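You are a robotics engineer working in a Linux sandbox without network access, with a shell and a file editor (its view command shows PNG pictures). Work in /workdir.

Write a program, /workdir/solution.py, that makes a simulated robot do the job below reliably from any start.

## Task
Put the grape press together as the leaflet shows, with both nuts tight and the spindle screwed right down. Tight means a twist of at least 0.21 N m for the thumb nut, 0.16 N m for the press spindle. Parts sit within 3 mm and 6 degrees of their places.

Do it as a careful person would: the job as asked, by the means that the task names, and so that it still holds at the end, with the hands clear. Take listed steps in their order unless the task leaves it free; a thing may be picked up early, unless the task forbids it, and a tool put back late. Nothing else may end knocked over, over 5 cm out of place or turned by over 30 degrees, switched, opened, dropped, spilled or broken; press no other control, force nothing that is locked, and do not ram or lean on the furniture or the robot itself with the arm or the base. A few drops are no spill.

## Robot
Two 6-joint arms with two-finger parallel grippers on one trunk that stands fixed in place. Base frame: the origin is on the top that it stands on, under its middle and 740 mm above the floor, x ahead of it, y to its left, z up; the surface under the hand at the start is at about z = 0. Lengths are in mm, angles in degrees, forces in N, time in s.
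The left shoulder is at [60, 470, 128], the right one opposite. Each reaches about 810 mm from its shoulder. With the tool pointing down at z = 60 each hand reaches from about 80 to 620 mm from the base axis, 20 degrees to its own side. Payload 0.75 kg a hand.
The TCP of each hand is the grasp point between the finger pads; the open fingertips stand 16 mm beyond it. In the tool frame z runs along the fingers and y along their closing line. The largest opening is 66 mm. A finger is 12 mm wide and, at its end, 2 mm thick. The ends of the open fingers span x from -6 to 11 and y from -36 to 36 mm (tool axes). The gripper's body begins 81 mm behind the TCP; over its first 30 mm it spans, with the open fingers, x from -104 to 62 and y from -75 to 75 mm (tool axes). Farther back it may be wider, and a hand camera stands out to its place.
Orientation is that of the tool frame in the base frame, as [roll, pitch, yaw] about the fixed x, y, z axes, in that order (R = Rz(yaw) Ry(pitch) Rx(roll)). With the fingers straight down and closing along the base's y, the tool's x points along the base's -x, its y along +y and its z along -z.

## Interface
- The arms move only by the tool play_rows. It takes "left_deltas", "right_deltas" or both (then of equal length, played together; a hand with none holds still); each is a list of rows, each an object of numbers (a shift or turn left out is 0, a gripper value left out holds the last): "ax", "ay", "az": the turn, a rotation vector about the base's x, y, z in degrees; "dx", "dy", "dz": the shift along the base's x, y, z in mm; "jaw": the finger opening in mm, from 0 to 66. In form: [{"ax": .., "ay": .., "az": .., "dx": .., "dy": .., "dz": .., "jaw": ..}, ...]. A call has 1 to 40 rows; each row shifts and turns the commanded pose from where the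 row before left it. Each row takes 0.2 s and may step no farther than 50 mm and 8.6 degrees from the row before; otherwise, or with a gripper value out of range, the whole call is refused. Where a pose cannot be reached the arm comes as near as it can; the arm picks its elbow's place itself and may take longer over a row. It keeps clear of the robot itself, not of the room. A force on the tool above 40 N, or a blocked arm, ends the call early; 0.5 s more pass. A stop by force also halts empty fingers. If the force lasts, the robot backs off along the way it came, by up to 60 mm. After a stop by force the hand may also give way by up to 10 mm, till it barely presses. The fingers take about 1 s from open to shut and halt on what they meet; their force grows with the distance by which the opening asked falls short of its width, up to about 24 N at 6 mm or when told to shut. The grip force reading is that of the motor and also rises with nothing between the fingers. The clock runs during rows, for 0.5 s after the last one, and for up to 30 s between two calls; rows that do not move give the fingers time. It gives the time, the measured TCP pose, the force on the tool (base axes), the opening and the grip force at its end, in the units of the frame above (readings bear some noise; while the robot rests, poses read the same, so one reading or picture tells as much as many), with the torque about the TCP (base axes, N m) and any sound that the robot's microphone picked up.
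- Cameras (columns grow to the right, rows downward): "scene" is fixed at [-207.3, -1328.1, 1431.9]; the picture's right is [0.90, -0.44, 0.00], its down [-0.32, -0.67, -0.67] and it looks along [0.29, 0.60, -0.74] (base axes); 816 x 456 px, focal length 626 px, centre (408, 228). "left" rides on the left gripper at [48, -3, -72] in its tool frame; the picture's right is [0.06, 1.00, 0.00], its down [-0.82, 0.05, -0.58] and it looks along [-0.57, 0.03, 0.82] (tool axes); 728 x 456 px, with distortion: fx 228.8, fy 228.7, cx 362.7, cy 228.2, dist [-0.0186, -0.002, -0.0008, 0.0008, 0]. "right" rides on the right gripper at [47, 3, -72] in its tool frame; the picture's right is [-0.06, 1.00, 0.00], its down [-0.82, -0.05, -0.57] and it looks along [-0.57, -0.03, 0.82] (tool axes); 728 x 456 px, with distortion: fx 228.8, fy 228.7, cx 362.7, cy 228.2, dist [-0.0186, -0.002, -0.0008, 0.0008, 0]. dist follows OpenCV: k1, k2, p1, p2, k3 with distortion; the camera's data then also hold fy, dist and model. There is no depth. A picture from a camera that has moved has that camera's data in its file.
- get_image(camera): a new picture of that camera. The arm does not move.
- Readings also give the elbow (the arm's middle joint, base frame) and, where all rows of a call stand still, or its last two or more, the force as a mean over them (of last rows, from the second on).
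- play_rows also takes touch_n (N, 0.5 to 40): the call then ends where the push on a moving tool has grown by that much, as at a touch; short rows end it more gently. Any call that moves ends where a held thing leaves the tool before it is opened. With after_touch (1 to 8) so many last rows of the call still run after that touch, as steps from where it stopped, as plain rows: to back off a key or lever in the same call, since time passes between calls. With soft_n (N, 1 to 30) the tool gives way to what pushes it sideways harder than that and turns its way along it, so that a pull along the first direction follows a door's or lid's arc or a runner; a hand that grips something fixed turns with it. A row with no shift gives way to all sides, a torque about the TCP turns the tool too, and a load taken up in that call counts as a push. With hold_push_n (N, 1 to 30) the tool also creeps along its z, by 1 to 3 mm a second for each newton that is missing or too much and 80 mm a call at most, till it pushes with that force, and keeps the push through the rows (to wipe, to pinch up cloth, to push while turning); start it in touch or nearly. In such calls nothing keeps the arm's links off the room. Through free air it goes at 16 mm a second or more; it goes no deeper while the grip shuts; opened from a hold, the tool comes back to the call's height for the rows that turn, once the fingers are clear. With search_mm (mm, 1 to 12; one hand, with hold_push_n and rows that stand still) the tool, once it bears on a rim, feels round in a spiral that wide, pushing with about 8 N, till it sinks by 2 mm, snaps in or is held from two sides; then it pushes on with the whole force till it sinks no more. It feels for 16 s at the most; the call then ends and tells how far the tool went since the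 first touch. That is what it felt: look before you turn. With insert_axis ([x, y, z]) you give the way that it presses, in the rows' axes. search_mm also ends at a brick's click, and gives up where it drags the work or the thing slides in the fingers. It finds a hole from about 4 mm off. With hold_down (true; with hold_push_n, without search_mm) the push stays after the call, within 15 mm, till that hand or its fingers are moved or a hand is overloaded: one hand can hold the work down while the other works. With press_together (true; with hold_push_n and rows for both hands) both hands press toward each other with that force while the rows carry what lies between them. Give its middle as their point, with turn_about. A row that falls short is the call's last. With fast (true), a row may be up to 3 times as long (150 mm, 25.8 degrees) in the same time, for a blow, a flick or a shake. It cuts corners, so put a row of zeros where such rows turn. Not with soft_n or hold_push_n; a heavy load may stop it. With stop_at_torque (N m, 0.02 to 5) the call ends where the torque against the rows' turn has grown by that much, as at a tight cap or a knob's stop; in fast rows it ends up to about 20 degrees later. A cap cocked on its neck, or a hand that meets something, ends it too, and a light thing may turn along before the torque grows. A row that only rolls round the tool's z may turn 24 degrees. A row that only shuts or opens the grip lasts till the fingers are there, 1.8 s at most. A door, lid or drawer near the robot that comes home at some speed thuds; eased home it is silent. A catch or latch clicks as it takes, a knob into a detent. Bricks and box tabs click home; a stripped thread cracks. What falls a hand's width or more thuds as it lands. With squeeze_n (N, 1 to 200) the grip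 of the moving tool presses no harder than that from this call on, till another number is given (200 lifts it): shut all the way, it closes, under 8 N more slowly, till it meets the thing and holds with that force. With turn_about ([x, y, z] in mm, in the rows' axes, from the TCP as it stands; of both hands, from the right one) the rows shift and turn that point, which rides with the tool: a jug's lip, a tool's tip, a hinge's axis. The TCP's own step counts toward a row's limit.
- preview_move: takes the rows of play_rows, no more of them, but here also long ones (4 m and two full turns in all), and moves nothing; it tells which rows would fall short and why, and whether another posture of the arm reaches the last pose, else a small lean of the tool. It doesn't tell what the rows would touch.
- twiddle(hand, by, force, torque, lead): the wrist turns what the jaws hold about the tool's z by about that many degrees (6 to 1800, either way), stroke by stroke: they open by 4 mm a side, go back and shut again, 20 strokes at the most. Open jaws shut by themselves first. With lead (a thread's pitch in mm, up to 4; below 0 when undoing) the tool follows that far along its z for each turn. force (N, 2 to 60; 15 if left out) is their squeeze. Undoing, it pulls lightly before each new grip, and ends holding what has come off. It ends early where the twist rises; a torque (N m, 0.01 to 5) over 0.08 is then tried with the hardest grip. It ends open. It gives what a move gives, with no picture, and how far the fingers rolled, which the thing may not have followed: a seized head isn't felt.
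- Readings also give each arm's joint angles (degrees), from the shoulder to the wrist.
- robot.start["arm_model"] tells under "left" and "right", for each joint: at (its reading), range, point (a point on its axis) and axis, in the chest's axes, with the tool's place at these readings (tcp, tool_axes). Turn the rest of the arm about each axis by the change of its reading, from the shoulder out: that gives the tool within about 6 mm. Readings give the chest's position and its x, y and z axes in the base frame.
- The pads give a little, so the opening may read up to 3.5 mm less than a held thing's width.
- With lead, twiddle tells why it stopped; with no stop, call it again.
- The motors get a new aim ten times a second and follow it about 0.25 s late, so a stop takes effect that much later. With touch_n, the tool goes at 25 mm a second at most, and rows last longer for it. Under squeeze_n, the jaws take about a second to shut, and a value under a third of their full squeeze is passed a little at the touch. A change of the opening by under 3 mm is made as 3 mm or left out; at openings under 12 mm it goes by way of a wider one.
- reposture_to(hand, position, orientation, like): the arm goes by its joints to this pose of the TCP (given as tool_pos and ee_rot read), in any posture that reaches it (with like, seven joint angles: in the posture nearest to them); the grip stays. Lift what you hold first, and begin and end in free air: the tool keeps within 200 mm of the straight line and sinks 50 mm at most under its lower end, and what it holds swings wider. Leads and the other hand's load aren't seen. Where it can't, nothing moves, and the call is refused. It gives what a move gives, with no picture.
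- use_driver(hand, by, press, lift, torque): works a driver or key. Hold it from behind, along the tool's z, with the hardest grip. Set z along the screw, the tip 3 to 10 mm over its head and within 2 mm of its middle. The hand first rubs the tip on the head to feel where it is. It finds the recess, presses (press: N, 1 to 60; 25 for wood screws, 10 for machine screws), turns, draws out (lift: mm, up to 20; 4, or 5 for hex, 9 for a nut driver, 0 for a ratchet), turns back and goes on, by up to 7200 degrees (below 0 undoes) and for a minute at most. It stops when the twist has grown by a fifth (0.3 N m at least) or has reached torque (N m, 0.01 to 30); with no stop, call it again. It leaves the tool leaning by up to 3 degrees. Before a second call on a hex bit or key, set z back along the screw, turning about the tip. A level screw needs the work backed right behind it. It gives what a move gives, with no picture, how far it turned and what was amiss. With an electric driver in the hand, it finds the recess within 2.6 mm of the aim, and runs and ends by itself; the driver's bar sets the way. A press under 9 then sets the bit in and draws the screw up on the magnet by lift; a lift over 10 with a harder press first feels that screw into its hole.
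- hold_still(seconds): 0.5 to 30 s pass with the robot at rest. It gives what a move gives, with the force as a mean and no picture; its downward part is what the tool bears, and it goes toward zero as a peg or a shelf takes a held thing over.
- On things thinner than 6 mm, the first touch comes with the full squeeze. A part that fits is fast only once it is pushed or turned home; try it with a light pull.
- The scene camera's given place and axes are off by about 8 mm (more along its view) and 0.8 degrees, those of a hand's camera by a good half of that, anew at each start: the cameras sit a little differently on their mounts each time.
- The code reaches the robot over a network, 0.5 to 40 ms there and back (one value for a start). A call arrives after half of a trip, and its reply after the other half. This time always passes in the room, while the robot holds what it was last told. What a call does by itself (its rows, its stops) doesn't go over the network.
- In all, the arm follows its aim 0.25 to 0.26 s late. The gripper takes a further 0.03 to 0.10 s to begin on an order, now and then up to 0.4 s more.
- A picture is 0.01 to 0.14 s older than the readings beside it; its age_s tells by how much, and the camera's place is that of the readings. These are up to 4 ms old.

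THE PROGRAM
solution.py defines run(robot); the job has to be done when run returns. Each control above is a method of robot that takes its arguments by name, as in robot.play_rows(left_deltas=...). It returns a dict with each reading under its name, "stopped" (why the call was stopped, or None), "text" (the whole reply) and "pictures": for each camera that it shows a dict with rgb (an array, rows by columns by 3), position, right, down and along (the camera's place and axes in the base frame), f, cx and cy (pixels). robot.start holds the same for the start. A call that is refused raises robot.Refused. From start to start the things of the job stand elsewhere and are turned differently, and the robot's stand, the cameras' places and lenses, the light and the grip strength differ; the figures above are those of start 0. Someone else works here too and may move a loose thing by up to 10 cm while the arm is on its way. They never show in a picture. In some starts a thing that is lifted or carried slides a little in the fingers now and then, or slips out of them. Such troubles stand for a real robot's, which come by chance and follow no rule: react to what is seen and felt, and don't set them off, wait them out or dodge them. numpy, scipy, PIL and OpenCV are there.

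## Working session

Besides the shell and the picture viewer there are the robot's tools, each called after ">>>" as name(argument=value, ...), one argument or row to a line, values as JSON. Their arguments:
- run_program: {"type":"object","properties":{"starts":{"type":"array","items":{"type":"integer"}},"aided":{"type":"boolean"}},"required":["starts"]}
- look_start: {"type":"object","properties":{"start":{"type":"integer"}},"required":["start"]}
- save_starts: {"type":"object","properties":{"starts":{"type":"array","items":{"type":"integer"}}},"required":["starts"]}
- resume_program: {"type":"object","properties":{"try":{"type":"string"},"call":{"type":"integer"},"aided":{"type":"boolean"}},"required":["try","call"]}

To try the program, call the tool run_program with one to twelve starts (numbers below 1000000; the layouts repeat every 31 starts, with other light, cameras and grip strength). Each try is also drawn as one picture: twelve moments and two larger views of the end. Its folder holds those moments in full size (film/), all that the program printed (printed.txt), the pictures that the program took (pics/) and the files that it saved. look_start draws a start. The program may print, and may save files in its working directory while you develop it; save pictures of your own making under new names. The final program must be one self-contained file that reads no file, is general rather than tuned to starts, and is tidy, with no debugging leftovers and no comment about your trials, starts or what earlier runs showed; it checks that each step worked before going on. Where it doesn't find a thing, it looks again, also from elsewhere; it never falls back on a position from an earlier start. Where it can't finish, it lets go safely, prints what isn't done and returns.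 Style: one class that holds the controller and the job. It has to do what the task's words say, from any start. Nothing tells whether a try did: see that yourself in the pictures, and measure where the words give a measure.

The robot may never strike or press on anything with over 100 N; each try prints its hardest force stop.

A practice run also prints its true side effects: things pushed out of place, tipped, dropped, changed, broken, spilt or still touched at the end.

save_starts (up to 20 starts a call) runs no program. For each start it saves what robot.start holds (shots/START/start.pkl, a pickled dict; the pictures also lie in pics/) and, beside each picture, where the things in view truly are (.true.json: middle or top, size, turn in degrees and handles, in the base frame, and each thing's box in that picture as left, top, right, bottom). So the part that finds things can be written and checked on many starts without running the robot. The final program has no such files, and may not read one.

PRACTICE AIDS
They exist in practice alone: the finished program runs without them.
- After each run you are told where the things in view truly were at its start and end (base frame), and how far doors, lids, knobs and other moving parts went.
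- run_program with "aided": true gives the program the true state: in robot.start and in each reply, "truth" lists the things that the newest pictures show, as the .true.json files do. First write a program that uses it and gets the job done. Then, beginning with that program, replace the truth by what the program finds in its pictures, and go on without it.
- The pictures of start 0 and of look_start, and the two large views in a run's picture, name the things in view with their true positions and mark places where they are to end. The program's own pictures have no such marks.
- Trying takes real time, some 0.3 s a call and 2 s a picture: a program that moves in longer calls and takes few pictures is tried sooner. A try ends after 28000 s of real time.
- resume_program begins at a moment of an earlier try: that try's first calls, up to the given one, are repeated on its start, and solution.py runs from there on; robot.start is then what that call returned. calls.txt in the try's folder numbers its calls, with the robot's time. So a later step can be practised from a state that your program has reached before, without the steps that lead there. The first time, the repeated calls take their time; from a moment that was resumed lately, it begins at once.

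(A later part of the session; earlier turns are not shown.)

```bash
cd /workdir/src; cat d_see.py e_hand.py
```

```text
# ---------------------------------------------------------------- pictures

def finger_shadow(gap):
    """Sets of points in the tool frame whose hulls cover the fingers and their carriages in the hand camera's picture."""
    blade = [(9.5, -1, 18), (-8, -1, 18), (9.5, 4, 18), (16, 14, -9), (23, 25, -33), (-30, 2, -45), (-30, 5, -80), (0, 7, -66)]
    carriage = [(27, 12, -42), (27, 200, -42), (-20, 200, -80), (-30, 5, -80)]
    return [np.add(points, (0, gap / 2, 0)) * (1, side, 1) for points in (blade, carriage) for side in (-1, 1)]


def make_view(picture, camera, tool, gap):
    view = Record(pose=camera, eye=camera[:3, 3], image=cv2.GaussianBlur(picture["rgb"].astype(np.float32), (0, 0), 0.6),
                  focal=np.array([picture["f"], picture.get("fy", picture["f"])]),
                  centre=np.array([picture["cx"], picture["cy"]]), lens=picture.get("dist", np.zeros(5)))
    cover = np.zeros(view.image.shape[:2], np.uint8)
    for finger in finger_shadow(gap):
        local = carry(inverse(camera) @ tool, finger)
        pixels = local[:, :2] / np.maximum(local[:, 2:], 2) * view.focal + view.centre
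        cv2.fillConvexPoly(cover, cv2.convexHull(pixels.astype(np.int32)), 1)
    cover[[0, -1]] = cover[:, [0, -1]] = 1
    view.free = cv2.dilate(cover, np.ones((5, 5), np.uint8)) == 0
    return view


def project(view, points):
    local = (points - view.eye) @ view.pose[:3, :3]
    x, y = np.clip(np.moveaxis(local[..., :2] / np.maximum(local[..., 2:], 1e-3), -1, 0), -2.4, 2.4)
    k1, k2, p1, p2 = view.lens[:4]
    square = x * x + y * y
    radial = 1 + k1 * square + k2 * square ** 2
    return view.centre + view.focal * np.stack([x * radial + 2 * p1 * x * y + p2 * (square + 2 * x * x),
                                                y * radial + 2 * p2 * x * y + p1 * (square + 2 * y * y)], -1)


def sample(image, pixels, smooth=cv2.INTER_LINEAR):
    return cv2.remap(image, pixels.astype(np.float32), None, smooth, borderMode=cv2.BORDER_REPLICATE)


def cell(view, pixels):
    """The row and column of each pixel, or of the nearest one in the picture."""
    return tuple(np.moveaxis(np.clip(pixels[..., ::-1].round(), 0, np.array(view.free.shape) - 1).astype(int), -1, 0))


def in_sight(view, pixels):
    return view.free[cell(view, pixels)]


def seek_edges(view, edges, radius):
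    """Looks across each edge for a step in colour; gives its pixel, the direction of search and the step's sign (0: none)."""
    pixels = project(view, edges[:, :3])
    along = project(view, edges[:, :3] + 0.2 * edges[:, 3:]) - pixels
    along /= length(along)[:, None] + 1e-9
    across = along[:, ::-1] * (-1, 1)
    steps = np.arange(-radius - 1, radius + 1.1, 0.5)
    track = pixels[:, None] + steps[:, None] * across[:, None]
    colour = sum(sample(view.image, track + k * along[:, None], cv2.INTER_CUBIC) for k in (-1, 0, 1)) / 3
    change = colour[:, 2:] - colour[:, :-2]
    slope = length(change)
    before, middle, after = slope[:, :-2], slope[:, 1:-1], slope[:, 2:]
    strength = middle / np.sqrt(colour[:, 2:-2].mean(2).clip(0) / 100 + 0.2)
    appeal = np.sqrt(strength) * ((middle >= before) & (middle > after)) * np.exp(-(steps[2:-2] / radius) ** 2)
    best = np.arange(len(edges)), appeal.argmax(1)
    curve = np.minimum(before - 2 * middle + after, -1e-6)[best]
    found = pixels + (steps[2:-2][best[1]] + np.clip(0.25 * (before - after)[best] / curve, -0.5, 0.5))[:, None] * across
    real = (appeal[best] > 0) & (strength[best] > 4) & in_sight(view, found)
    return found, across, real * np.sign(change[:, 1:-1][best].sum(1))


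def fit(view, own, guess, spread, others=(), start=None, radii=(7, 5, 3.5, 2.5, 2)):
    """Lays a shape's edges on the picture. spread is the doubt in the guess, as a twist in the shape's frame."""
    pose, stiffness = guess if start is None else start, np.diag(1 / np.square(spread))
    nudges = np.array([frame(step[:3], step[3:]) for step in np.eye(7, 6, -1) * 0.01])
    for radius in radii:
        if radius in (radii[0], radii[-2]):
            whole = visible_edges(own, carry(inverse(pose), view.eye))
            edges = whole[in_sight(view, project(view, carry(pose, whole[:, :3])))]
            if len(edges) and len(others):
                edges = edges[~hidden(view.eye, carry(pose, edges[:, :3]), others)]
            if len(edges) < 10:
                return NO_FIT
        found, across, sign = seek_edges(view, moved(pose, edges), radius)
        scale = max(0.45, radius / 5)
        for _ in range(3):
            misses = ((project(view, carry(pose @ nudges, edges[:, :3])) - found) * across).sum(-1)
            miss, slopes = misses[0], (misses[1:] - misses[0]) / 0.01
            weights = np.abs(sign) / (scale ** 2 + miss ** 2) * min(0.2, 20 / len(edges))
            weighted = slopes * weights
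            weighted -= np.outer(weighted @ sign, weights * sign) / (weights.sum() + 11)   # blur may swell what is bright
            information = weighted @ slopes.T
            step = -np.linalg.solve(information + stiffness, weighted @ miss + stiffness @ twist(inverse(guess) @ pose))
            pose = pose @ frame(step[:3], step[3:])
    return Record(pose=pose, match=np.mean(np.abs(sign) * np.exp(-(miss / 0.8) ** 2)), share=len(edges) / len(whole),
                  information=information, frame=pose, doubt=np.linalg.inv(information + stiffness))


NO_FIT = Record(pose=None, match=0.0, share=0.0)
LOOSE = (40, 40, 30, 6, 6, 10)
PLAN_STEP = 3.0
PLAN = np.stack(np.meshgrid(np.arange(-110, 780, PLAN_STEP), np.arange(-780, 790, PLAN_STEP), indexing="ij"), -1)


def covered(view, solids):
    """The pixels in which the solids show."""
    cover = np.zeros(view.free.shape, np.uint8)
    for pose, half, bore in solids:
        rim = circle(1, 1)[:, :3] if bore is not None else np.array(list(product((-1, 1), (-1, 1), (1,))))
        corners = np.vstack([rim, -rim]) * (half + 2)
        points = carry(pose, (corners + np.linspace(0, 1, 5)[:, None, None, None] * (corners[:, None] - corners)).reshape(-1, 3))
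        points = points[(points - view.eye) @ view.pose[:3, 2] > 0.35 * length(points - view.eye)]
        if len(points):
            cv2.fillConvexPoly(cover, cv2.convexHull(project(view, points).astype(np.int32)), 1)
    return cover > 0


def grain(image):
    """The slope of a picture as complex numbers of doubled angle, so that an edge reads alike from both sides."""
    slope = np.atleast_3d(cv2.Sobel(image, -1, 1, 0) + 1j * cv2.Sobel(image, -1, 0, 1)) / 8
    return (slope ** 2).sum(2)


def plan_view(view, height, others):
    """The picture laid on a level plane: each spot's tints and grain, and whether it is seen."""
    pixels = project(view, np.dstack([PLAN, np.full(PLAN.shape[:2], height)]))
    seen = in_sight(view, pixels) & (length(PLAN - view.eye[:2]) < 1.7 * (view.eye[2] - height))
    if seen.sum() < 200:
        return None
    rows, columns = (np.flatnonzero(seen.any(axis)) for axis in (1, 0))
    window = slice(rows[0], rows[-1] + 1), slice(columns[0], columns[-1] + 1)
    pixels, seen = pixels[window], seen[window]
    colour = sample(view.image, pixels) + 4
    tints = colour[seen] / colour[seen].mean(1, keepdims=True)
    colour /= np.median(tints[np.ptp(tints, axis=1) <= np.median(np.ptp(tints, axis=1))], axis=0)
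    red, green, blue = np.moveaxis(colour, -1, 0)
    reddish = np.clip((1 - green / red - 0.42) / 0.12, 0, 1)
    coloured = np.clip((1 - blue / red - 0.11) / 0.1, 0, 1)
    ground = cv2.morphologyEx(cv2.blur(red * seen, (3, 3)), cv2.MORPH_CLOSE, np.ones((17, 17), np.uint8)) + 1
    slope = grain(np.log(colour))
    return dict(spots=PLAN[window], seen=seen * (1 - sample(covered(view, others).astype(np.float32), pixels)),
                red=reddish, warm=coloured * (1 - reddish), coloured=coloured, grain=slope / (np.abs(slope) + 0.003),
                dark=np.clip((1 - red / ground - 0.12) / 0.4, 0, 1) * (1 - coloured),
                pale=np.clip((red / np.median(red[seen]) - 1.15) / 0.2, 0, 1) * (1 - coloured))


def likely_places(view, own, count, others=()):
    """Poses on the table at which the shape's patch of colour and its outline best match the picture."""
    tint, height, patch = own.patch
    plan = plan_view(view, height, others)
    if plan is None:
        return []

    def mean(layer, weights, total=None):
        weights = (weights / (total or weights.sum())).astype(np.float32)
        return cv2.filter2D((layer * plan["seen"]).astype(np.float32), -1, weights, borderType=cv2.BORDER_CONSTANT)

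    reach = int(max(length(pose[:2, 3]) + length(half[:2]) for pose, half, _ in patch) / PLAN_STEP) + 8
    grid = np.mgrid[-reach:reach + 1, -reach:reach + 1, 0:1].reshape(3, -1).T * PLAN_STEP
    yaws = np.arange(-own.period / 2, own.period / 2, 180 / reach) if own.period else [0.0]
    scores = []
    for yaw in yaws:
        figure, body = (gaps(carry(shift(z=z) @ about(2, -yaw), grid), solids).reshape(2 * reach + 1, -1)
                        for z, solids in ((0, patch), (height - 2, own.solids)))
        inner, outer, rim = figure < -1, (figure > 3) & (figure < 13), grain(np.clip(0.5 - body / PLAN_STEP, 0, 1))
        seen = mean(1, inner)
        score = mean(plan[tint], inner) - 0.5 * mean(plan[tint if tint in ("dark", "pale") else "coloured"], outer)
        score += sum(mean(part(plan["grain"]), part(rim), np.abs(rim).sum()) for part in (np.real, np.imag))
        scores.append(score / np.maximum(seen, 0.8) * (seen > 0.4) * (mean(plan[tint], inner) > 0.3))
    scores, places = np.array(scores), []
    while len(places) < count and scores.max() > 0.7:
        turn, row, column = np.unravel_index(scores.argmax(), scores.shape)
        spot = plan["spots"][row, column]
        place = shift(*spot) @ about(2, yaws[turn])
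        places += [place] * fits_in(own, place, others)
        alike = np.abs(wrapped(np.subtract(yaws, yaws[turn]), own.period or 360)) < 40
        scores[alike[:, None, None] & (length(plan["spots"] - spot) < 20)] = 0
    return places


def left_edge(views):
    """The y of the table's left edge, the longest line along x out there; 0 if none shows."""
    lines, seen = np.zeros((2, PLAN.shape[1]))
    for plan in filter(None, (plan_view(view, 0, ROBOT) for view in views)):
        first = np.searchsorted(PLAN[0, :, 1], plan["spots"][0, 0, 1])
        columns, plain = slice(first, first + plan["seen"].shape[1]), 1 - cv2.dilate(plan["red"], np.ones((7, 7)))
        lines[columns] += (plan["grain"].real * plan["seen"] * plain).sum(0)
        seen[columns] += plan["seen"].sum(0)
    shares = lines / (seen + 30) * (PLAN[0, :, 1] > 500)
    return PLAN[0, shares.argmax(), 1] * (shares.max() > 0.2)


def edge_distances(view, known):
    """For each of eight directions, each pixel's distance from an edge that the known shape does not explain."""
    image, explained = cv2.GaussianBlur(view.image, (0, 0), 0.8), np.zeros(view.free.shape, np.uint8)
    for pixel in project(view, visible_edges(known, view.eye)[:, :3]):
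        cv2.circle(explained, pixel.round().astype(int).tolist(), 2, 1, -1)
    edges, angle = (cv2.Canny(image.astype(np.uint8), 16, 32) > 0) & view.free & (explained == 0), np.angle(grain(image))
    return np.array([cv2.distanceTransform(1 - np.uint8(edges & (np.cos(angle - way * np.pi / 4) > 0.8)), cv2.DIST_L2, 3)
                     for way in range(8)])


def fallen(own, last, solids, random, count=40000):
    """Poses in which a shape may have come down from its last one: straight below, or any way up on what is around."""
    body = random.choice(skin(own.solids)[:, :3], 60)
    grid = np.mgrid[-270:270:3, -270:270:3, 0:1].reshape(3, -1).T + last[:3, 3] * (1, 1, 0)
    skyline = np.zeros(len(grid))
    for pose, half, bore in solids:
        under = gaps(grid + (0, 0, pose[2, 3]), [(pose, half, bore)]) < -2
        skyline = np.maximum(skyline, under * (pose[2, 3] + np.abs(pose[2, :3]) @ half))
    poses = np.tile(np.eye(4), (count, 1, 1))
    poses[:, :3, :3] = Rotation.from_quat(random.normal(size=(count, 4))).as_matrix()
    poses[:, :2, 3] = last[:2, 3] + random.normal(size=(count, 2)) * 55 - carry(poses, body).mean(1)[:, :2]
    points = carry(poses, body)
    cells = np.clip((points[..., :2] - grid[0, :2]) / 3 + 0.5, 0, 179).astype(int) @ (180, 1)
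    poses[:, 2, 3] = (skyline[cells] - points[..., 2]).max(1)
    return np.vstack([poses, [shift(z=-drop) @ last for drop in range(0, 150, 2)]])


def climb(views, edges, poses, random, freedom=(1, 1, 1, 1.4, 1.4, 1.4)):
    """Shifts the best of many poses till these edges meet those of the views; gives a few that differ."""
    centre = shift(*edges[:, :3].mean(0))

    def scores(trials, blur):
        total = 0
        for view in views:
            pixels = project(view, carry(trials, edges[:, :3]))
            x, y = np.moveaxis(project(view, carry(trials, edges[:, :3] + edges[:, 3:])) - pixels, -1, 0)
            way = np.round(np.arctan2(x, -y) * 8 / np.pi).astype(int) % 8
            total += np.exp(-view.distances[(way, *cell(view, pixels))] / blur).mean(-1)
        return total

    for count, blur in ((500, 9), (300, 7), (200, 5), (140, 4), (100, 3), (80, 2.5), (60, 2), (60, 1.5)):
        poses = poses[np.argsort(-scores(poses, blur))[:count]]
        steps = [frame(step[:3], step[3:]) for step in random.normal(size=(24, 6)) * freedom * np.linspace(0, 0.8 * blur, 24)[:, None]]
        trials = poses[:, None] @ centre @ steps @ inverse(centre)
        poses = trials[np.arange(count), scores(trials, blur).argmax(1)]
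    chosen = []
    for pose in poses[np.argsort(-scores(poses, blur))]:
        if all(length((pose @ centre - other @ centre)[:3, 3]) > 8 for other in chosen):
            chosen.append(pose)
    return chosen[:6]


def best_fit(view, own, guess, spread, tries, others=(), pivot=np.eye(4), enough=0.72):
    """Fits from the guess and from poses scattered round it; gives the best match.

    spread is a twist in the frame pivot, which is given in the shape's frame."""
    own, guess = joined([(own, inverse(pivot))]), guess @ pivot
    random, best = np.random.default_rng(0), NO_FIT
    for attempt in range(tries):
        offset = random.normal(size=6) * np.minimum(spread, (5, 5, 5, 3, 3, 3)) * min(attempt / 3, 1)
        result = fit(view, own, guess, spread, others, start=guess @ frame(offset[:3], offset[3:]))
        best = max(best, result, key=merit)
        if best.match > enough:
            break
    if best is not NO_FIT:
        best.pose = best.pose @ inverse(pivot)
    return best


def merit(result):
    return result.match * min(result.share / 0.5, 1)


def doubt_at(pose, result):
    """The covariance of a fit, as that of a twist in the frame of this pose."""
    relative = inverse(pose) @ result.frame
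    levers = np.array([twist(relative @ frame(step[:3], step[3:]) @ inverse(relative)) for step in 0.01 * np.eye(6)]) / 0.01
    return levers.T @ result.doubt @ levers + np.diag(np.square([0.1] * 3 + [0.05] * 3))


def fused(part, base, part_again, base_again, eye):
    """The poses of a part and its base from one view, bettered by how the two stand to each other in a second view.

    The second view is from the eye, and farther off: it tells little about the part's turn and distance."""
    news = twist(inverse(part.pose) @ base.pose @ inverse(base_again.pose) @ part_again.pose)
    doubts = [doubt_at(part.pose, part), doubt_at(part.pose, base)]
    ray = np.r_[carry(inverse(part_again.pose), eye), 0, 0, 0] / 40
    vague = np.outer(ray, ray) + np.diag(np.square([0.4] * 3 + [4] * 3))
    weighed = np.linalg.solve(sum(doubts) + doubt_at(part_again.pose, part_again) + doubt_at(part_again.pose, base_again) + vague, news)
    own, other = (part.pose @ frame(step[:3], step[3:]) for step in (doubts[0] @ weighed, -doubts[1] @ weighed))
    return own, other @ inverse(part.pose) @ base.pose


def right_way_round(views, pan):
    """The pan's ring looks alike after each twelfth of a turn; this gives the turn that also suits its posts and spout."""
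    results = [[fit(view, PAN, pan @ about(2, turn), (3, 3, 3, 1, 1, 1), radii=(4, 2.5, 2)) for turn in range(0, 360, 30)]
               for view in views]
    return 30 * np.sum([[(result.match - 0.45) * result.share for result in row] for row in results], axis=0).argmax()


def bar_turn(view, pose):
    """The turn about its axis at which the spindle's bar looks brightest and its knobs darkest; None if no turn stands out."""
    turns = np.arange(-90, 90, 2)
    spots = [(x, side * y, BAR_HEIGHT) for y, x, side in product((22, 28, 34, 45, 48, 51), (-2, 2), (-1, 1))]
    pixels = project(view, carry(pose @ about(2, turns), spots))
    colour, seen = np.log(sample(view.image, pixels) + 8), in_sight(view, pixels)
    bar = (colour.min(2) * seen)[:, :12].sum(1) / seen[:, :12].sum(1).clip(1)
    knobs = ((colour.max(2) * seen)[:, 12:].sum(1) + 5) / (seen[:, 12:].sum(1) + 1)
    contrast = sum(np.roll(bar - knobs, k) for k in range(-2, 3)) / 5
    return turns[contrast.argmax()] if contrast.max() > 0.3 else None


def sighting(view, result):
    """A fit as the thing's pose in the camera frame, with the matrix that weighs a miss of it."""
    seen = inverse(view.pose) @ result.pose
    wobble = np.array([twist(inverse(seen) @ frame(w[:3], w[3:]) @ seen) for w in np.diag([0.5] * 3 + [0.1] * 3)])
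    doubt = np.linalg.inv(result.information + 1e-4 * np.eye(6)) + wobble.T @ wobble
    return seen, np.linalg.cholesky(np.linalg.inv(doubt)).T


# ---------------------------------------------------------------- the hand and its grasps
# Balls are rows of a centre and a radius.

PAD, TIPS = np.array([3.5, 0, 10]), np.array([2.5, 0, 16])   # the middle of the pads and of their ends, in the tool frame
CAMERA, WIDE = np.array([48, 0, -72]), 66.0
FINGER_SECTIONS = np.array([(-70, -22, 22, 9, 28), (-45, -30, 28, 6, 25), (-20, -15, 17, 3, 16), (0, -7, 12.5, 1, 8),
                            (16, -2, 9.5, 0, 2.2)])   # at each z: from x, to x, from y, to y
BODY = np.array([(x, y, -92, 13) for x in (-17, 17) for y in range(-68, 69, 17)]
                + [(x, y, -104, 21) for x in (-50, -72, -94) for y in (-12, 12)]
                + [(52, 0, -86, 17), (62, 0, -108, 24), (-45, 0, -135, 32), (0, 0, -135, 45), (0, 0, -190, 42)], float)
FOREARM_BALLS = np.array([(x, 0, 0, 36) for x in range(0, 300, 40)], float)
ROBOT = [drum(52, (0, 900))] + [drum(radius, (0, top), shift(60, side * 470))
                                for side in (-1, 1) for radius, top in ((118, 45), (92, 120), (82, 165))]


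@cache
def hand_balls(gap):
    """The hand, with a margin that grows toward the wrist."""
    balls = []
    for z in (16, 10, 3, -5, -14, -24, -35, -46, -58, -70):
        x0, x1, y0, y1 = (np.interp(z, FINGER_SECTIONS[:, 0], column) for column in FINGER_SECTIONS.T[1:])
        balls += [(x, side * (gap / 2 + y), z, 0)
                  for x, y, side in product(np.linspace(x0, x1, 2 + int((x1 - x0) / 14)), (y0, y1), (-1, 1))]
    balls = np.vstack([balls, BODY])
    balls[:, 3] += np.clip(-0.05 * balls[:, 2], 0, 5)
    return balls


def hand_solids(gap):
    return [box((-115, 75), (-82, 82), (-190, -75))] + [
        box((x0, x1), (-gap / 2 - y, gap / 2 + y), z) for x0, x1, y, z in ((-30, 28, 28, (-75, -20)), (-15, 17, 16, (-20, 0)),
                                                                          (-7, 13, 8, (0, 16)))]


def skin(solids):
    """Balls of no radius along the solids' outer lines."""
    balls = []
    for pose, (x, y, z), bore in solids:
        edges = [circle(x, height)[::2] for height in np.linspace(-z, z, 2 + int(z / 7))] if bore is not None else [
            rectangle(x, y, -z)[::2], rectangle(x, y, z)[::2], uprights(x, y, (-z, z))[::4]]
        balls.append(carry(pose, np.vstack(edges)[:, :3]))
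    return np.pad(np.vstack(balls), ((0, 0), (0, 1)))


def room(poses, balls, solids, table=True):
    """For each pose, how far the balls that ride on it are from the solids and from the table."""
    points = carry(poses, balls[:, :3])
    nearest = gaps(points.reshape(-1, 3), solids).reshape(points.shape[:-1])
    return ((np.minimum(nearest, points[..., 2]) if table else nearest) - balls[:, 3]).min(-1)


def fits_in(own, pose, others):
    """Whether a shape can be at this pose among the other solids, given how roughly they are known."""
    return bool(room(pose, skin(own.solids), [*others, *ROBOT], table=False) > -9)


def grasp(point, width, yaw=0, lean=0, roll=0, cost=0.0):
    """The pads' middle at a point of a part, with the hand rolled across the closing line and then leaning about it."""
    return Record(pose=shift(*point) @ pointing(yaw) @ about(0, roll) @ about(1, -lean) @ shift(*-PAD), width=width,
                  cost=cost + abs(lean) / 20 + (lean < 0) * 0.3)


def leaning(x, y, tips, width, leans, yaw=0, cost=0.0):
    """Grasps whose fingertips reach down to the height tips."""
    return [grasp((x, y, tips + 6 * (np.cos(np.radians(lean)) + np.sin(np.radians(abs(lean))))), width, yaw, lean, cost=cost)
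            for lean in leans]


LEANS = (0, 10, 20, 30, 42, -12, -24, -36, -46)
MAKESHIFT = 7   # the cost of a grasp that holds a part too loosely to fit it, and only serves to move it out of a corner
# At a lean of about -28 the hand's camera looks along a stave and cannot see it tip.
STAVE.grasps = (leaning(0, 0, 71, 12, (*LEANS[:6], -17, -42)) + leaning(0, 0, 78, 12, (0, 10), cost=1.5)
                + leaning(0, 0, 71, 12, (-24, -34), cost=2.5) + leaning(0, 0, 68, 12, (48, 60, -48, -60), cost=1.0)
                + leaning(0, 0, 73, 28, (*LEANS[:6], -19, -36), 90, cost=1.0) + leaning(0, 0, 73, 28, (-27,), 90, cost=3.5)
                + leaning(0, -4, 68, 28, (48, 60), 90, cost=1.0) + leaning(0, 4, 68, 28, (-48, -60), 90, cost=1.0))
DRAIN.grasps = leaning(0, 0, 16, 17, LEANS)
PLATE.grasps = leaning(0, 0, 60, 34, LEANS)
HOOP.grasps = leaning(0, 74.6, 9.5, 19, LEANS) + leaning(0, -74.6, 9.5, 19, LEANS)
BEAM.grasps = leaning(0, 0, 4, 32, (*LEANS, 25, 36))
BEAM.grasps += [hold for yaw in (30, 60, 120, 150) for hold in leaning(0, 0, 20, 28, LEANS[:4], yaw, MAKESHIFT)]
NUT.grasps = leaning(0, 0, 4, 30, LEANS) + leaning(0, 0, 4, 30, (3, 6), cost=3)
# The spindle is taken by its bar. The grasps on its shank serve to move it out of a corner.
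SPINDLE.grasps = [grasp((0, -26 - abs(lean) / 10, BAR_HEIGHT), 9, yaw, lean, side * roll, cost=(yaw < 0) * 0.7 + abs(lean) / 12)
                  for yaw, lean, roll, side in product((90, -90), (0, 18, -18), (52, 66, 90, 115, 128), (-1, 1))]
SPINDLE.grasps += [grasp((0, 0, 38), 11.5, yaw, side * lean)
                   for lean, yaw, side in product((90, 112, 130, 142), (0, -20, 20, -38, 38), (-1, 1))]
# Threads: the heights at which a part begins to screw and is down; the fingertips' height on it, with its slack; the width at
# which it is turned; how far the fingers open and lift between strokes; and the twist in N m at which it is tight.
NUT.thread = Record(start=176, seat=NUT_SEAT, pitch=1.25, turns=6, grip=6.8, slack=1.8, width=30, opening=40, lift=0, tight=0.21)
SPINDLE.thread = Record(start=139.5, seat=SPINDLE_SEAT, pitch=2.0, turns=7, grip=65, slack=4, width=26, opening=45, lift=24, tight=0.16)
STOP_TWIST = 0.48   # more than it takes to run the spindle right down


def camera_on(target, distance, turn):
    """The tool pose with this turn from which the camera sees the target well above the fingers."""
    return shift(*(target - carry(turn, CAMERA + distance * np.array([-0.12, 0, 1])))) @ turn


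def symmetries(own):
    """The turns that leave a shape as it was."""
    turns = [about(2, turn) for turn in range(0, 360, own.period or 15)]
    return turns + [turn @ shift(z=90) @ about(0, 180) for turn in turns if own is STAVE]


def target(base, seat, depth):
    """A place for a part: its seat on a base (None: the table) and how deep it enters there."""
    return Record(base=base, seat=seat, depth=depth)


def seat_of(place):
    return place.seat if place.base is None else place.base.pose @ place.seat


# Views of the pan for the calibration: swing, lean and roll of the hand, and the camera's distance.
PAN_VIEWS = ((0, 15, 0, 330), (-40, 25, 60, 330), (0, 15, 120, 310), (0, 35, 0, 360), (40, 25, -60, 330), (0, 15, -120, 310),
             (0, 0, -20, 290), (60, 25, 0, 340), (-60, 25, 20, 340), (0, 10, 75, 300), (0, 10, -75, 300), (0, 25, 0, 420))


Setback = RuntimeError   # a step went wrong; it may be tried again
MOST_TRIES = 12   # in a row that bring no progress


def rest_of(own):
    """The pose in which a shape is put down on the table."""
    return SPINDLE_REST if own is SPINDLE else np.eye(4)


def looks_of(own):
    """The ways in which a loose shape may lie on the table."""
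    return LYING_STAVES if own is STAVE else [LYING_SPINDLE] if own is SPINDLE else [own]


STOCK = (("right", "rack", RACK), ("left", "rack", RACK), ("left", "hoop", HOOP), ("left", "beam", BEAM),
         ("left", "thumb nut", NUT), ("left", "thumb nut", NUT), ("right", "pressing plate", PLATE),
         ("right", "block", BLOCK), ("right", "spindle", SPINDLE), ("right", "drain board", DRAIN))
```

```bash
cd /workdir/src; cat f_move.py g_look.py
```

```text
class Assembler:
    """Drives both arms, keeps track of the things on the table and does the job."""

    def __init__(self, robot):
        self.robot, self.random = robot, np.random.default_rng(1)
        self.things, self.pan, self.wanted, self.wall = [], None, list(STOCK), 590
        self.unknown = [box((100, 800), (-700, 700), (0, 195)), box((640, 900), (-450, 450), (0, 270))]   # yet to be seen
        self.arms = {side: Record(side=side, outward=np.sign(pose[1, 3]), calibration=np.zeros(21), lead=LEAD.copy(),
                                  aim=None, sure=False, held=None, grip=None, parked=False, watching=False, shots=[])
                     for side, pose in SHOULDER.items()}
        self.sense(robot.start)
        for arm in self.arms.values():
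            picture = robot.start["pictures"][arm.side]
            camera = frame(picture["position"])
            camera[:3, :3] = Rotation.from_matrix(np.c_[picture["right"], picture["down"], picture["along"]]).as_matrix()
            arm.mount = inverse(links(arm.side, arm.joints)[2]) @ camera

    # ------------------------------------------------------------ moving

    def sense(self, reply):
        for side, arm in self.arms.items():
            reading = frame(reply[f"{side}_tool_pos"])
            reading[:3, :3] = Rotation.from_euler("xyz", reply[f"{side}_ee_rot"], degrees=True).as_matrix()
            arm.joints, arm.gap, arm.torque = solve(side, reading), reply[f"{side}_finger_gap"], reply[f"{side}_ft_torque"]
        return reply

    def tool(self, arm, joints=None):
        return true_links(arm.side, arm.joints if joints is None else joints, arm.calibration)[2]

    def posture(self, arm, tool, give=0.0, point=PAD):
        """The joints that put the tool at this pose, or None. To reach it, it may lean by give about its point."""
        spot = carry(tool, point)
        outward = shift(*spot) @ about(2, heading(spot - SHOULDER[arm.side][:3, 3]))
        for lean in np.linspace(0, give, int(np.ceil(give / 2)) + 1):
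            joints = solve(arm.side, shift(*-arm.calibration[12:15]) @ outward @ about(1, -lean) @ inverse(outward) @ tool)
            joints -= joint_errors(joints, arm.calibration)
            if joint_room(arm.side, joints) >= 0:
                return joints
        return None

    def reaching(self, arm, tool, give=0.0, point=PAD):
        if (joints := self.posture(arm, tool, give, point)) is None:
            raise Setback("a place is out of reach")
        return joints

    def other(self, arm):
        return self.arms["left" if arm.side == "right" else "right"]

    def laden(self, arm):
        return arm.held is not None and arm.held.name not in ("stave", "thumb nut")

    def leads(self, arm, joints):
        return arm.lead + (LEAD_PER_MM + self.laden(arm) * LOAD_PER_MM) * apart(links(arm.side, joints)[2], SHOULDER[arm.side])

    def idle_aim(self, arm, joints):
        """The aim that leaves the arm at rest at these joints."""
        return np.clip(joints + self.leads(arm, joints).mean(0), JOINT_LOW[arm.side] - 0.5, JOINT_HIGH[arm.side] + 0.5)

    def take_aim(self, arm):
        """Makes the commanded pose known again, by commanding the one that the arm is in. For free air only."""
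        aim = self.idle_aim(arm, arm.joints)
        pose = links(arm.side, aim)[2]
        try:
            self.sense(self.robot.reposture_to(hand=arm.side, position=pose[:3, 3].tolist(), orientation=Rotation.from_matrix(
                pose[:3, :3]).as_euler("xyz", degrees=True).tolist()))
        except self.robot.Refused:
            arm.aim = aim if arm.aim is None else arm.aim
        else:
            arm.aim, arm.sure = aim, True

    def send(self, arm, aims, jaw=None, **options):
        """Commands the jaw if it is given, then the joints to these aims, one a row; tells whether the rows ran to their end."""
        rows, command = [] if jaw is None else [{"jaw": float(jaw)}], links(arm.side, arm.aim)[2]
        for aim in aims:
            more, command = rows_between(command, links(arm.side, aim)[2])
            rows += more
        arm.aim = solve(arm.side, command)
        for first in range(0, len(rows), 40):
            reply = self.sense(self.robot.play_rows(**{f"{arm.side}_deltas": rows[first:first + 40]}, **options))
            if reply["stopped"] or "out of reach" in reply["text"]:
                arm.aim, arm.sure = arm.joints.copy(), False
                return False
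        return True

    def play(self, arm, path, learn=False, rest=False, **options):
        """Takes the joints along a path. Each joint's aim leads it by its friction and by its sag.

        With learn the leads are bettered by how far the joints fall short; with rest the arm is kept from creeping on."""
        resting, aims, way = arm.joints.copy(), [arm.aim], np.zeros(6)
        for joints in path:
            go, (back, on) = np.abs(joints - resting) > SMALLEST_TURN, self.leads(arm, joints)
            way[go], resting[go] = np.sign(joints - resting)[go], joints[go]
            aims.append(np.where(go, joints + np.where(way > 0, on, back), aims[-1]))
        ran = self.send(arm, aims[1:] + rest * [aims[-1], aims[-1], self.idle_aim(arm, resting)], **options)
        if ran and learn:
            lesson = np.array([way < 0, way > 0]) * np.clip(resting - arm.joints, -1, 1)
            arm.lead = LEAD + np.clip(0.9 * (arm.lead - LEAD) + 0.45 * lesson, -1.5, 1.5)
        return ran

    def relax(self, arm):
        """Stops pressing on what the hand touches."""
        self.send(arm, [self.idle_aim(arm, arm.joints)])

    def paced(self, arm, start, goal, step):
        """The shares of a way, one for each row, at so many mm a row, with a gentle start and end."""
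        tools = links(arm.side, np.linspace(start, goal, 9))[2]
        moves = twist(inverse(tools[:-1]) @ tools[1:])
        count = int(np.ceil(max(length(moves[:, :3]).sum() / step, length(moves[:, 3:]).sum() / 7, 1)))
        if count < 3:
            return np.linspace(0, 1, count + 1)[1:]
        return np.r_[np.linspace(0.5 / count, 1 - 0.5 / count, count), 1 - 0.12 / count, 1]

    def glide(self, arm, goal, step=12.0, rest=False):
        """Moves the tool in a straight line to these joints."""
        ends = links(arm.side, [arm.joints, goal])[2]
        return self.play(arm, [solve(arm.side, between(*ends, share)) for share in self.paced(arm, arm.joints, goal, step)], rest=rest)

    def spare_wrist(self, arm, joints, point, slack):
        """The joints, but with wrist joints left alone that are within slack, since they move in jerks.

        The first three joints make up for it at the tool's point."""
        spared = np.where((np.abs(joints - arm.joints) < slack) & (np.arange(6) > 2), arm.joints, joints)
        for _ in range(3):
            spots = carry(self.tool(arm, spared + 0.01 * np.eye(4, 6, -1)), point)
            spared[:3] += np.linalg.solve((spots[1:] - spots[0]).T / 0.01, carry(self.tool(arm, joints), point) - spots[0])
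        return spared if joint_room(arm.side, spared) > -0.6 else joints

    def settle(self, arm, joints, tolerance=1.5, point=PAD):
        for _ in range(4):
            goal = self.spare_wrist(arm, joints, point, 1.0)
            if (goal[3:] == arm.joints[3:]).all() and length(
                    carry(self.tool(arm, goal), point) - carry(self.tool(arm), point)) < tolerance:
                break
            self.play(arm, [goal], learn=True)

    def set_jaw(self, arm, opening, **options):
        if abs(opening - arm.gap) > 2:
            self.sense(self.robot.play_rows(**{f"{arm.side}_deltas": [{"jaw": float(opening)}]}, **options))

    # ------------------------------------------------------------ keeping clear

    def solids(self, without=()):
        things = [thing for thing in self.things if not thing.lost or thing.name in ("pan", "rack")]
        return [solid for thing in things if all(thing is not other for other in without) for solid in placed(thing.pose, thing.shape.solids)]

    def obstacles(self, arm, without=()):
        """All but the table that the arm has to keep clear of."""
        return self.solids([*without, arm.held]) + ROBOT + self.unknown + [box((-400, 1200), (self.wall, 1000), (0, 1200))]

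    def other_arm(self, arm):
        other = self.other(arm)
        elbow, _, tool = true_links(other.side, other.joints, other.calibration)
        return [box((-40, 340), (-40, 40), (-40, 40), elbow)] + placed(tool, hand_solids(other.gap))

    def clearance(self, arm, joints, solids):
        elbow, _, tool = true_links(arm.side, joints, arm.calibration)
        balls = hand_balls(round(arm.gap))
        if arm.held:
            balls = np.vstack([balls, skin(placed(arm.grip, arm.held.shape.solids))])
        return np.minimum(room(tool, balls, solids), room(elbow, FOREARM_BALLS, solids))

    def route(self, arm, goal):
        """Postures through which the arm gets to these joints with room to spare, or None."""
        solids, start = self.obstacles(arm) + self.other_arm(arm), arm.joints
        ends = self.tool(arm, np.array([start, goal]))[:, :3, 3]
        spare = self.clearance(arm, np.array([start, goal]), solids) - 1.5
        checked = {}

        def free(a, b, margin):
            if (key := (a.tobytes(), b.tobytes(), margin)) not in checked:
                path = np.linspace(a, b, len(self.paced(arm, a, b, 14)) * 3 // 2 + 2)
                away = length(self.tool(arm, path)[:, None, :3, 3] - ends)
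                needed = np.minimum((spare + margin / 120 * away).min(1), margin)
                checked[key] = all((self.clearance(arm, path[k::4], solids) >= needed[k::4]).all() for k in (2, 0, 1, 3)
                                   if k < len(path))
            return checked[key]

        def raised(joints, angle):
            return np.clip(joints + angle * np.array([0, -1, 0, 0, 0.5, 0]), JOINT_LOW[arm.side], JOINT_HIGH[arm.side])

        def ways_up(joints):
            yield []
            for angle in (6, 12, 20, 30, 42):
                yield [raised(joints, angle)]
                if (above := self.posture(arm, shift(z=7 * angle) @ self.tool(arm, joints), 2 * angle)) is not None:
                    yield [above]

        ways = sorted(product(enumerate(ways_up(start)), enumerate(ways_up(goal))), key=lambda way: way[0][0] + way[1][0])
        plain = [up + down for (_, up), (_, down) in ways]
        odd = [[raised(joints + self.random.normal(size=6) * (6, 6, 12, 0, 10, 15), self.random.uniform(0, 35))
                for joints in (start, goal)] for _ in range(150)]
        for detours, margin in product((plain, odd), (24, 12)):
            for vias in detours:
                stops = [start, *vias, goal]
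                legs = list(zip(stops, stops[1:]))
                if all(free(a, b, margin) for a, b in legs[::2] + legs[1::2]):
                    return stops
        return None

    def travel(self, arm, goal):
        """Goes through free air to these joints, after the other arm has made way.

        A stretched arm that starts fast reads a force that stops it, so it goes slowly with a load and after a stop."""
        if not (self.other(arm).parked or self.other(arm).watching or arm.watching):
            self.park(self.other(arm))
        slowest = 0.25 if self.laden(arm) or not arm.sure else 1
        if not arm.sure:
            self.take_aim(arm)
        stops = self.route(arm, goal)
        if stops is None:
            raise Setback("no free way for the arm")
        arm.parked = False
        path = [a + share * (b - a) for a, b in zip(stops, stops[1:])
                for share in self.paced(arm, a, b, 32 * np.clip((a[2] - 15) / 50, slowest, 1))]
        if not self.play(arm, path, learn=True):
            raise Setback("the arm was stopped on its way")

    def park(self, arm):
        arm.parked = True
        try:
            self.travel(arm, self.posture(arm, shift(290, 420 * arm.outward, 300) @ pointing(-15 * arm.outward)))
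        except Setback:
            arm.parked = False
            raise
        arm.parked = True

    # ------------------------------------------------------------ seeing

    def snap(self, arm):
        picture = self.robot.get_image(camera=arm.side)["pictures"][arm.side]
        return Record(arm=arm, picture=picture, joints=arm.joints, gap=arm.gap)

    def view(self, shot):
        arm, tool = shot.arm, self.tool(shot.arm, shot.joints)
        return make_view(shot.picture, tool @ arm.mount @ frame(arm.calibration[15:18], arm.calibration[18:]), tool, shot.gap)

    def vantage(self, arm, target, distance, swing=0, lean=0, roll=0):
        """Joints from which the camera sees the target, as near to the asked side, lean and roll as can be."""
        facing = heading(np.subtract(target[:2], SHOULDER[arm.side][:2, 3])) + swing
        solids = self.obstacles(arm)
        trials = product((0, 10, -10, 20, -20, 32, -32, 44), (0, 45, -45, 90, -90), (0, 40, 80, 130))
        for more, turn, back in sorted(trials, key=lambda trial: np.abs(trial) @ (1, 0.2, 0.3)):
            joints = self.posture(arm, camera_on(target, distance + back, pointing(facing + turn, lean + more) @ about(2, roll)))
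            if joints is not None and self.clearance(arm, joints, solids) > 25:
                return joints
        raise Setback("no place to look from")

    def look_at(self, arm, target, distance, **stance):
        self.travel(arm, self.vantage(arm, np.array(target, float), distance, **stance))
        if not arm.held:
            self.set_jaw(arm, WIDE)
        return self.snap(arm)

    def survey(self, arm, y):
        """Pictures of a strip of the table on this arm's side."""
        shots = []
        for x in (90, 260, 430, 590):
            with suppress(Setback):
                swing = -heading((x - 60, arm.outward * (y - 470)))
                shots.append(self.look_at(arm, (x, arm.outward * y, 0), 400, swing=swing, lean=(x - 260) / 20))
        return shots

    def see_fingers(self, shots):
        """The best sighting of the fingertips in one arm's pictures, or None. Its camera may be far off along its view."""
        best, seen = Record(match=0.5), None
        for shot, along in product(shots, (0, 5, -5, 10, -10, 15, -15, 20, -20, 26, -26)):
            view = self.view(shot)
            view.free[:] = True
            guess = shift(*along * view.pose[:3, 2]) @ self.tool(shot.arm, shot.joints)
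            result = best_fit(view, finger_shape(shot.gap), guess, (6, 6, 6, 0.3, 0.3, 0.3), 25, enough=0.9)
            if result.match > best.match:
                best, seen = result, (shot.arm.side, None, *sighting(view, result))
            if best.match > 0.9:
                break
        return seen

    def calibrate(self):
        """Works out how the arms and their cameras are truly bent, from the fingertips and from views of the pan."""
        mounts, pan = {side: arm.mount for side, arm in self.arms.items()}, None
        sightings = [seen for arm in self.arms.values() if (seen := self.see_fingers(arm.shots))]

        def update():
            nonlocal pan
            calibrations, pan = calibrated(mounts, sightings)
            for side, arm in self.arms.items():
                arm.calibration = calibrations[side]

        def learn(shot, known):
            view = self.view(shot)
            guesses = [pan] if known else likely_places(view, PAN, 3 if pan is None else 1)
            if pan is not None:
                guesses = [shift(*guess[:3, 3]) @ level(shift(*-pan[:3, 3]) @ pan) for guess in guesses]
            result = max((best_fit(view, PAN, guess, LOOSE, 20) for guess in guesses), key=merit, default=NO_FIT)
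            if result.match < 0.55 or result.share < 0.45:
                return False
            sightings.append((shot.arm.side, shot.joints, *sighting(view, result)))
            update()
            return True

        of_fingers, useful = len(sightings), []
        for arm in self.arms.values():
            good = []
            for swing, lean, roll, distance in PAN_VIEWS:
                with suppress(Setback):
                    middle = (340, -30) if pan is None else pan[:2, 3]
                    shot = self.look_at(arm, (*middle, RING_TOP), distance, swing=swing, lean=lean, roll=roll)
                    good += [shot] * learn(shot, len(good) > 2)
                if len(good) == 8:
                    break
            if len(good) < 4:
                raise Setback("the pan was not found")
            useful += good
            if turn := right_way_round(map(self.view, useful), pan):
                pan = pan @ about(2, turn)
                sightings[of_fingers:] = [(shot.arm.side, shot.joints, *sighting(view, best_fit(view, PAN, pan, LOOSE, 20)))
                                          for shot in useful for view in [self.view(shot)]]
                update()
        self.pan = self.add("pan", PAN, pan)

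    def add(self, name, own, pose, base=None):
        self.things.append(Record(name=name, shape=own, pose=pose, base=base, firm=base is not None, rest=np.eye(4),
                                  lost=False, tried=[]))
        return self.things[-1]

    def relocate(self, thing, pose):
        """Moves a thing in the mind, with all that stands on it."""
        change = pose @ inverse(thing.pose)
        for member in self.things:
            if member is thing or member.base is thing:
                member.pose = change @ member.pose

    def whole(self, thing):
        """A thing with all that is firm on it: these things, and their shape as it stands on the table."""
        members = [member for member in self.things if member is thing or member.base is thing and member.firm]
        return members, joined([(member.shape, thing.rest @ inverse(thing.pose) @ member.pose) for member in members])

    def behold(self, view, thing, doubt=3.0, tries=4, others=()):
        """Fits a thing that stands on the table, with all that is firm on it; gives the fit, or None if it is not seen."""
        (members, own), ground = self.whole(thing), self.grounded(thing) @ inverse(thing.rest)
        tipping = 5.0 if thing.shape is SPINDLE or ground[2, 3] > 1 else max(0.7, doubt / 8)
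        result = best_fit(view, own, ground, (doubt, doubt, max(2.5, doubt / 2), tipping, tipping, doubt / 2), tries,
                          self.solids(members) + list(others))
        enough = 0.43 if thing.shape is SPINDLE else 0.52   # steel and fitted parts show little edge
        if thing is self.pan and result.share > 0.25:
            enough = 0.36 if len(members) > 14 else 0.43
        if result.match < enough or result.share < (0.05 if thing is self.pan else 0.12):
            return None
        result.pose = result.pose @ thing.rest
        return result

    def observe(self, view, thing, doubt=3.0, tries=4):
        if result := self.behold(view, thing, doubt, tries):
            self.relocate(thing, result.pose)
        return result

    def stand_by(self, arm, place):
        """Has the other hand's camera watch the held thing over its place, from the side and from a new one each time."""
        watcher, spot = self.other(arm), carry(seat_of(place), (0, 0, place.depth))
        middle = spot + (carry(place.base.pose, (0, 0, 70)) - spot) / 3
        facing, hand = heading(spot - SHOULDER[watcher.side][:3, 3]), self.other_arm(watcher)
        solids, around = self.obstacles(watcher) + hand, spot + 30 * np.array(list(product((-1, 1), repeat=3)))
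        part = carry(shift(z=place.depth + 9) @ seat_of(place), self.random.choice(arm.held.shape.edges[:, :3], 20))
        stances = []
        for swing, lean, distance in product(range(-75, 76, 15), (35, 45, 55, 65), (250, 290, 330)):
            tool = camera_on(middle, distance, pointing(facing + swing, lean))
            joints = self.posture(watcher, tool)
            if joints is not None and self.clearance(watcher, joints, solids) > 29:
                eye = carry(tool, CAMERA)
                blind = 2 * hidden(eye, around, hand).mean() + hidden(eye, part, hand + self.solids([arm.held])).mean()
                blind += 0.25 * (1 - abs(tool[:2, 0] @ self.tool(arm)[:2, 1]) / length(tool[:2, 0]))
                blind += 0.5 * (watcher.watching and apart(tool, self.tool(watcher)) < 90)
                stances.append((50 * blind + abs(swing) / 6 + abs(lean - 55) / 3 + distance / 8, joints))
        watcher.watching = True
        for _, joints in sorted(stances, key=lambda stance: stance[0])[:4]:
            with suppress(Setback):
                return self.travel(watcher, joints)
        watcher.watching = False

    def candidates(self, shots, own, others, tries=3):
        results = [best_fit(view, own, guess, (15, 15, 3, 1, 1, 10), tries, others, enough=0.72 if tries < 10 else 0.9)
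                   for view in map(self.view, shots) for guess in likely_places(view, own, 3, others)]
        chosen = []
        for result in sorted(results, key=merit, reverse=True):
            if merit(result) > 0.25 and all(apart(result.pose, other.pose) > 20 for other in chosen):
                chosen.append(result)
        return chosen

    def nearest_arm(self, pose):
        return self.arms["left" if pose[1, 3] > 0 else "right"]

    def surveys(self, arm):
        """Sets of pictures of the whole table, strip by strip, from this arm's side on."""
        for side, y in product((arm, self.other(arm)), (330, 140, 520)):
            yield self.survey(side, y)

    def confirm(self, own, guess, others):
        """Looks closely at a shape that seems to be on the table; gives its pose if it is there."""
        distance = 240 + 0.6 * np.ptp(own.edges[:, :3], axis=0).max()
        for swing in (0, self.random.choice((-70, 70))):
            with suppress(Setback):
                view = self.view(self.look_at(self.nearest_arm(guess), carry(guess, (0, 0, own.patch[1])), distance, swing=swing))
                guesses = [guess] + [place for place in likely_places(view, own, 3, others) if apart(place, guess) < 60]
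                result = max((best_fit(view, own, place, (10, 10, 3, 2, 2, 10), 5, others) for place in guesses), key=merit)
                enough = 0.5 if own.patch is RACK.patch else 0.6
                if own is LYING_SPINDLE:   # steel shows little edge
                    enough = 0.38 if len(guesses) > 1 else 0.52
                if merit(result) < enough - 0.12 or abs(result.pose[2, 3]) > 9 or not fits_in(own, result.pose, others):
                    break
                if merit(result) > enough:
                    return result.pose
        return None

    def find(self, arm, looks, outlooks, without=()):
        """Finds one of these shapes on the table, by sets of pictures and most likely on this arm's side; gives it and its pose."""
        others = self.solids(without)
        for shots in outlooks:
            found = [(merit(result) + 0.1 * (self.nearest_arm(result.pose) is arm), own, result.pose)
                     for own in looks for result in self.candidates(shots, own, others)]
            for _, own, guess in sorted(found, key=lambda item: -item[0])[:3]:
                if (pose := self.confirm(own, guess, others)) is not None:
                    return own, pose
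        return None, None

    def find_stray(self, thing, shots):
        """Finds a thing that fell and does not lie flat on the table; gives its shape and its pose."""
        views, near = list(map(self.view, shots)), [other for other in self.things if not other.lost and apart(other.pose, thing.pose) < 330]
        for view in views:
            for other in (other for other in near if other.base is None):
                self.observe(view, other)
            view.distances = edge_distances(view, joined([(other.shape, other.pose) for other in near or [self.pan]]))
        found, others = [], self.solids()
        holes = self.vacant(thing, self.slots() + self.pockets()) if thing.shape is STAVE else []
        guesses = [seat for seat in map(seat_of, holes) if apart(seat, thing.pose) < 50]
        edges = np.vstack([visible_edges(thing.shape, 200 * np.array(eye)) for eye in product((-1, 1), repeat=3)])
        poses = fallen(thing.shape, thing.pose, others, self.random)
        for guess in guesses + climb(views, self.random.choice(edges, 50), poses, self.random):
            results = sorted((best_fit(view, thing.shape, guess, (3, 3, 3, 4, 4, 4), 5, others) for view in views), key=merit)
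            if results[-1] is not NO_FIT and self.vacant(thing, [target(None, results[-1].pose, 0)], -4):
                found.append((sum(map(merit, results[-2:])), results[-1].pose))
        score, pose = max(found, key=lambda item: item[0], default=(0, None))
        return (thing.shape, pose) if score > 1.0 else (None, None)
```

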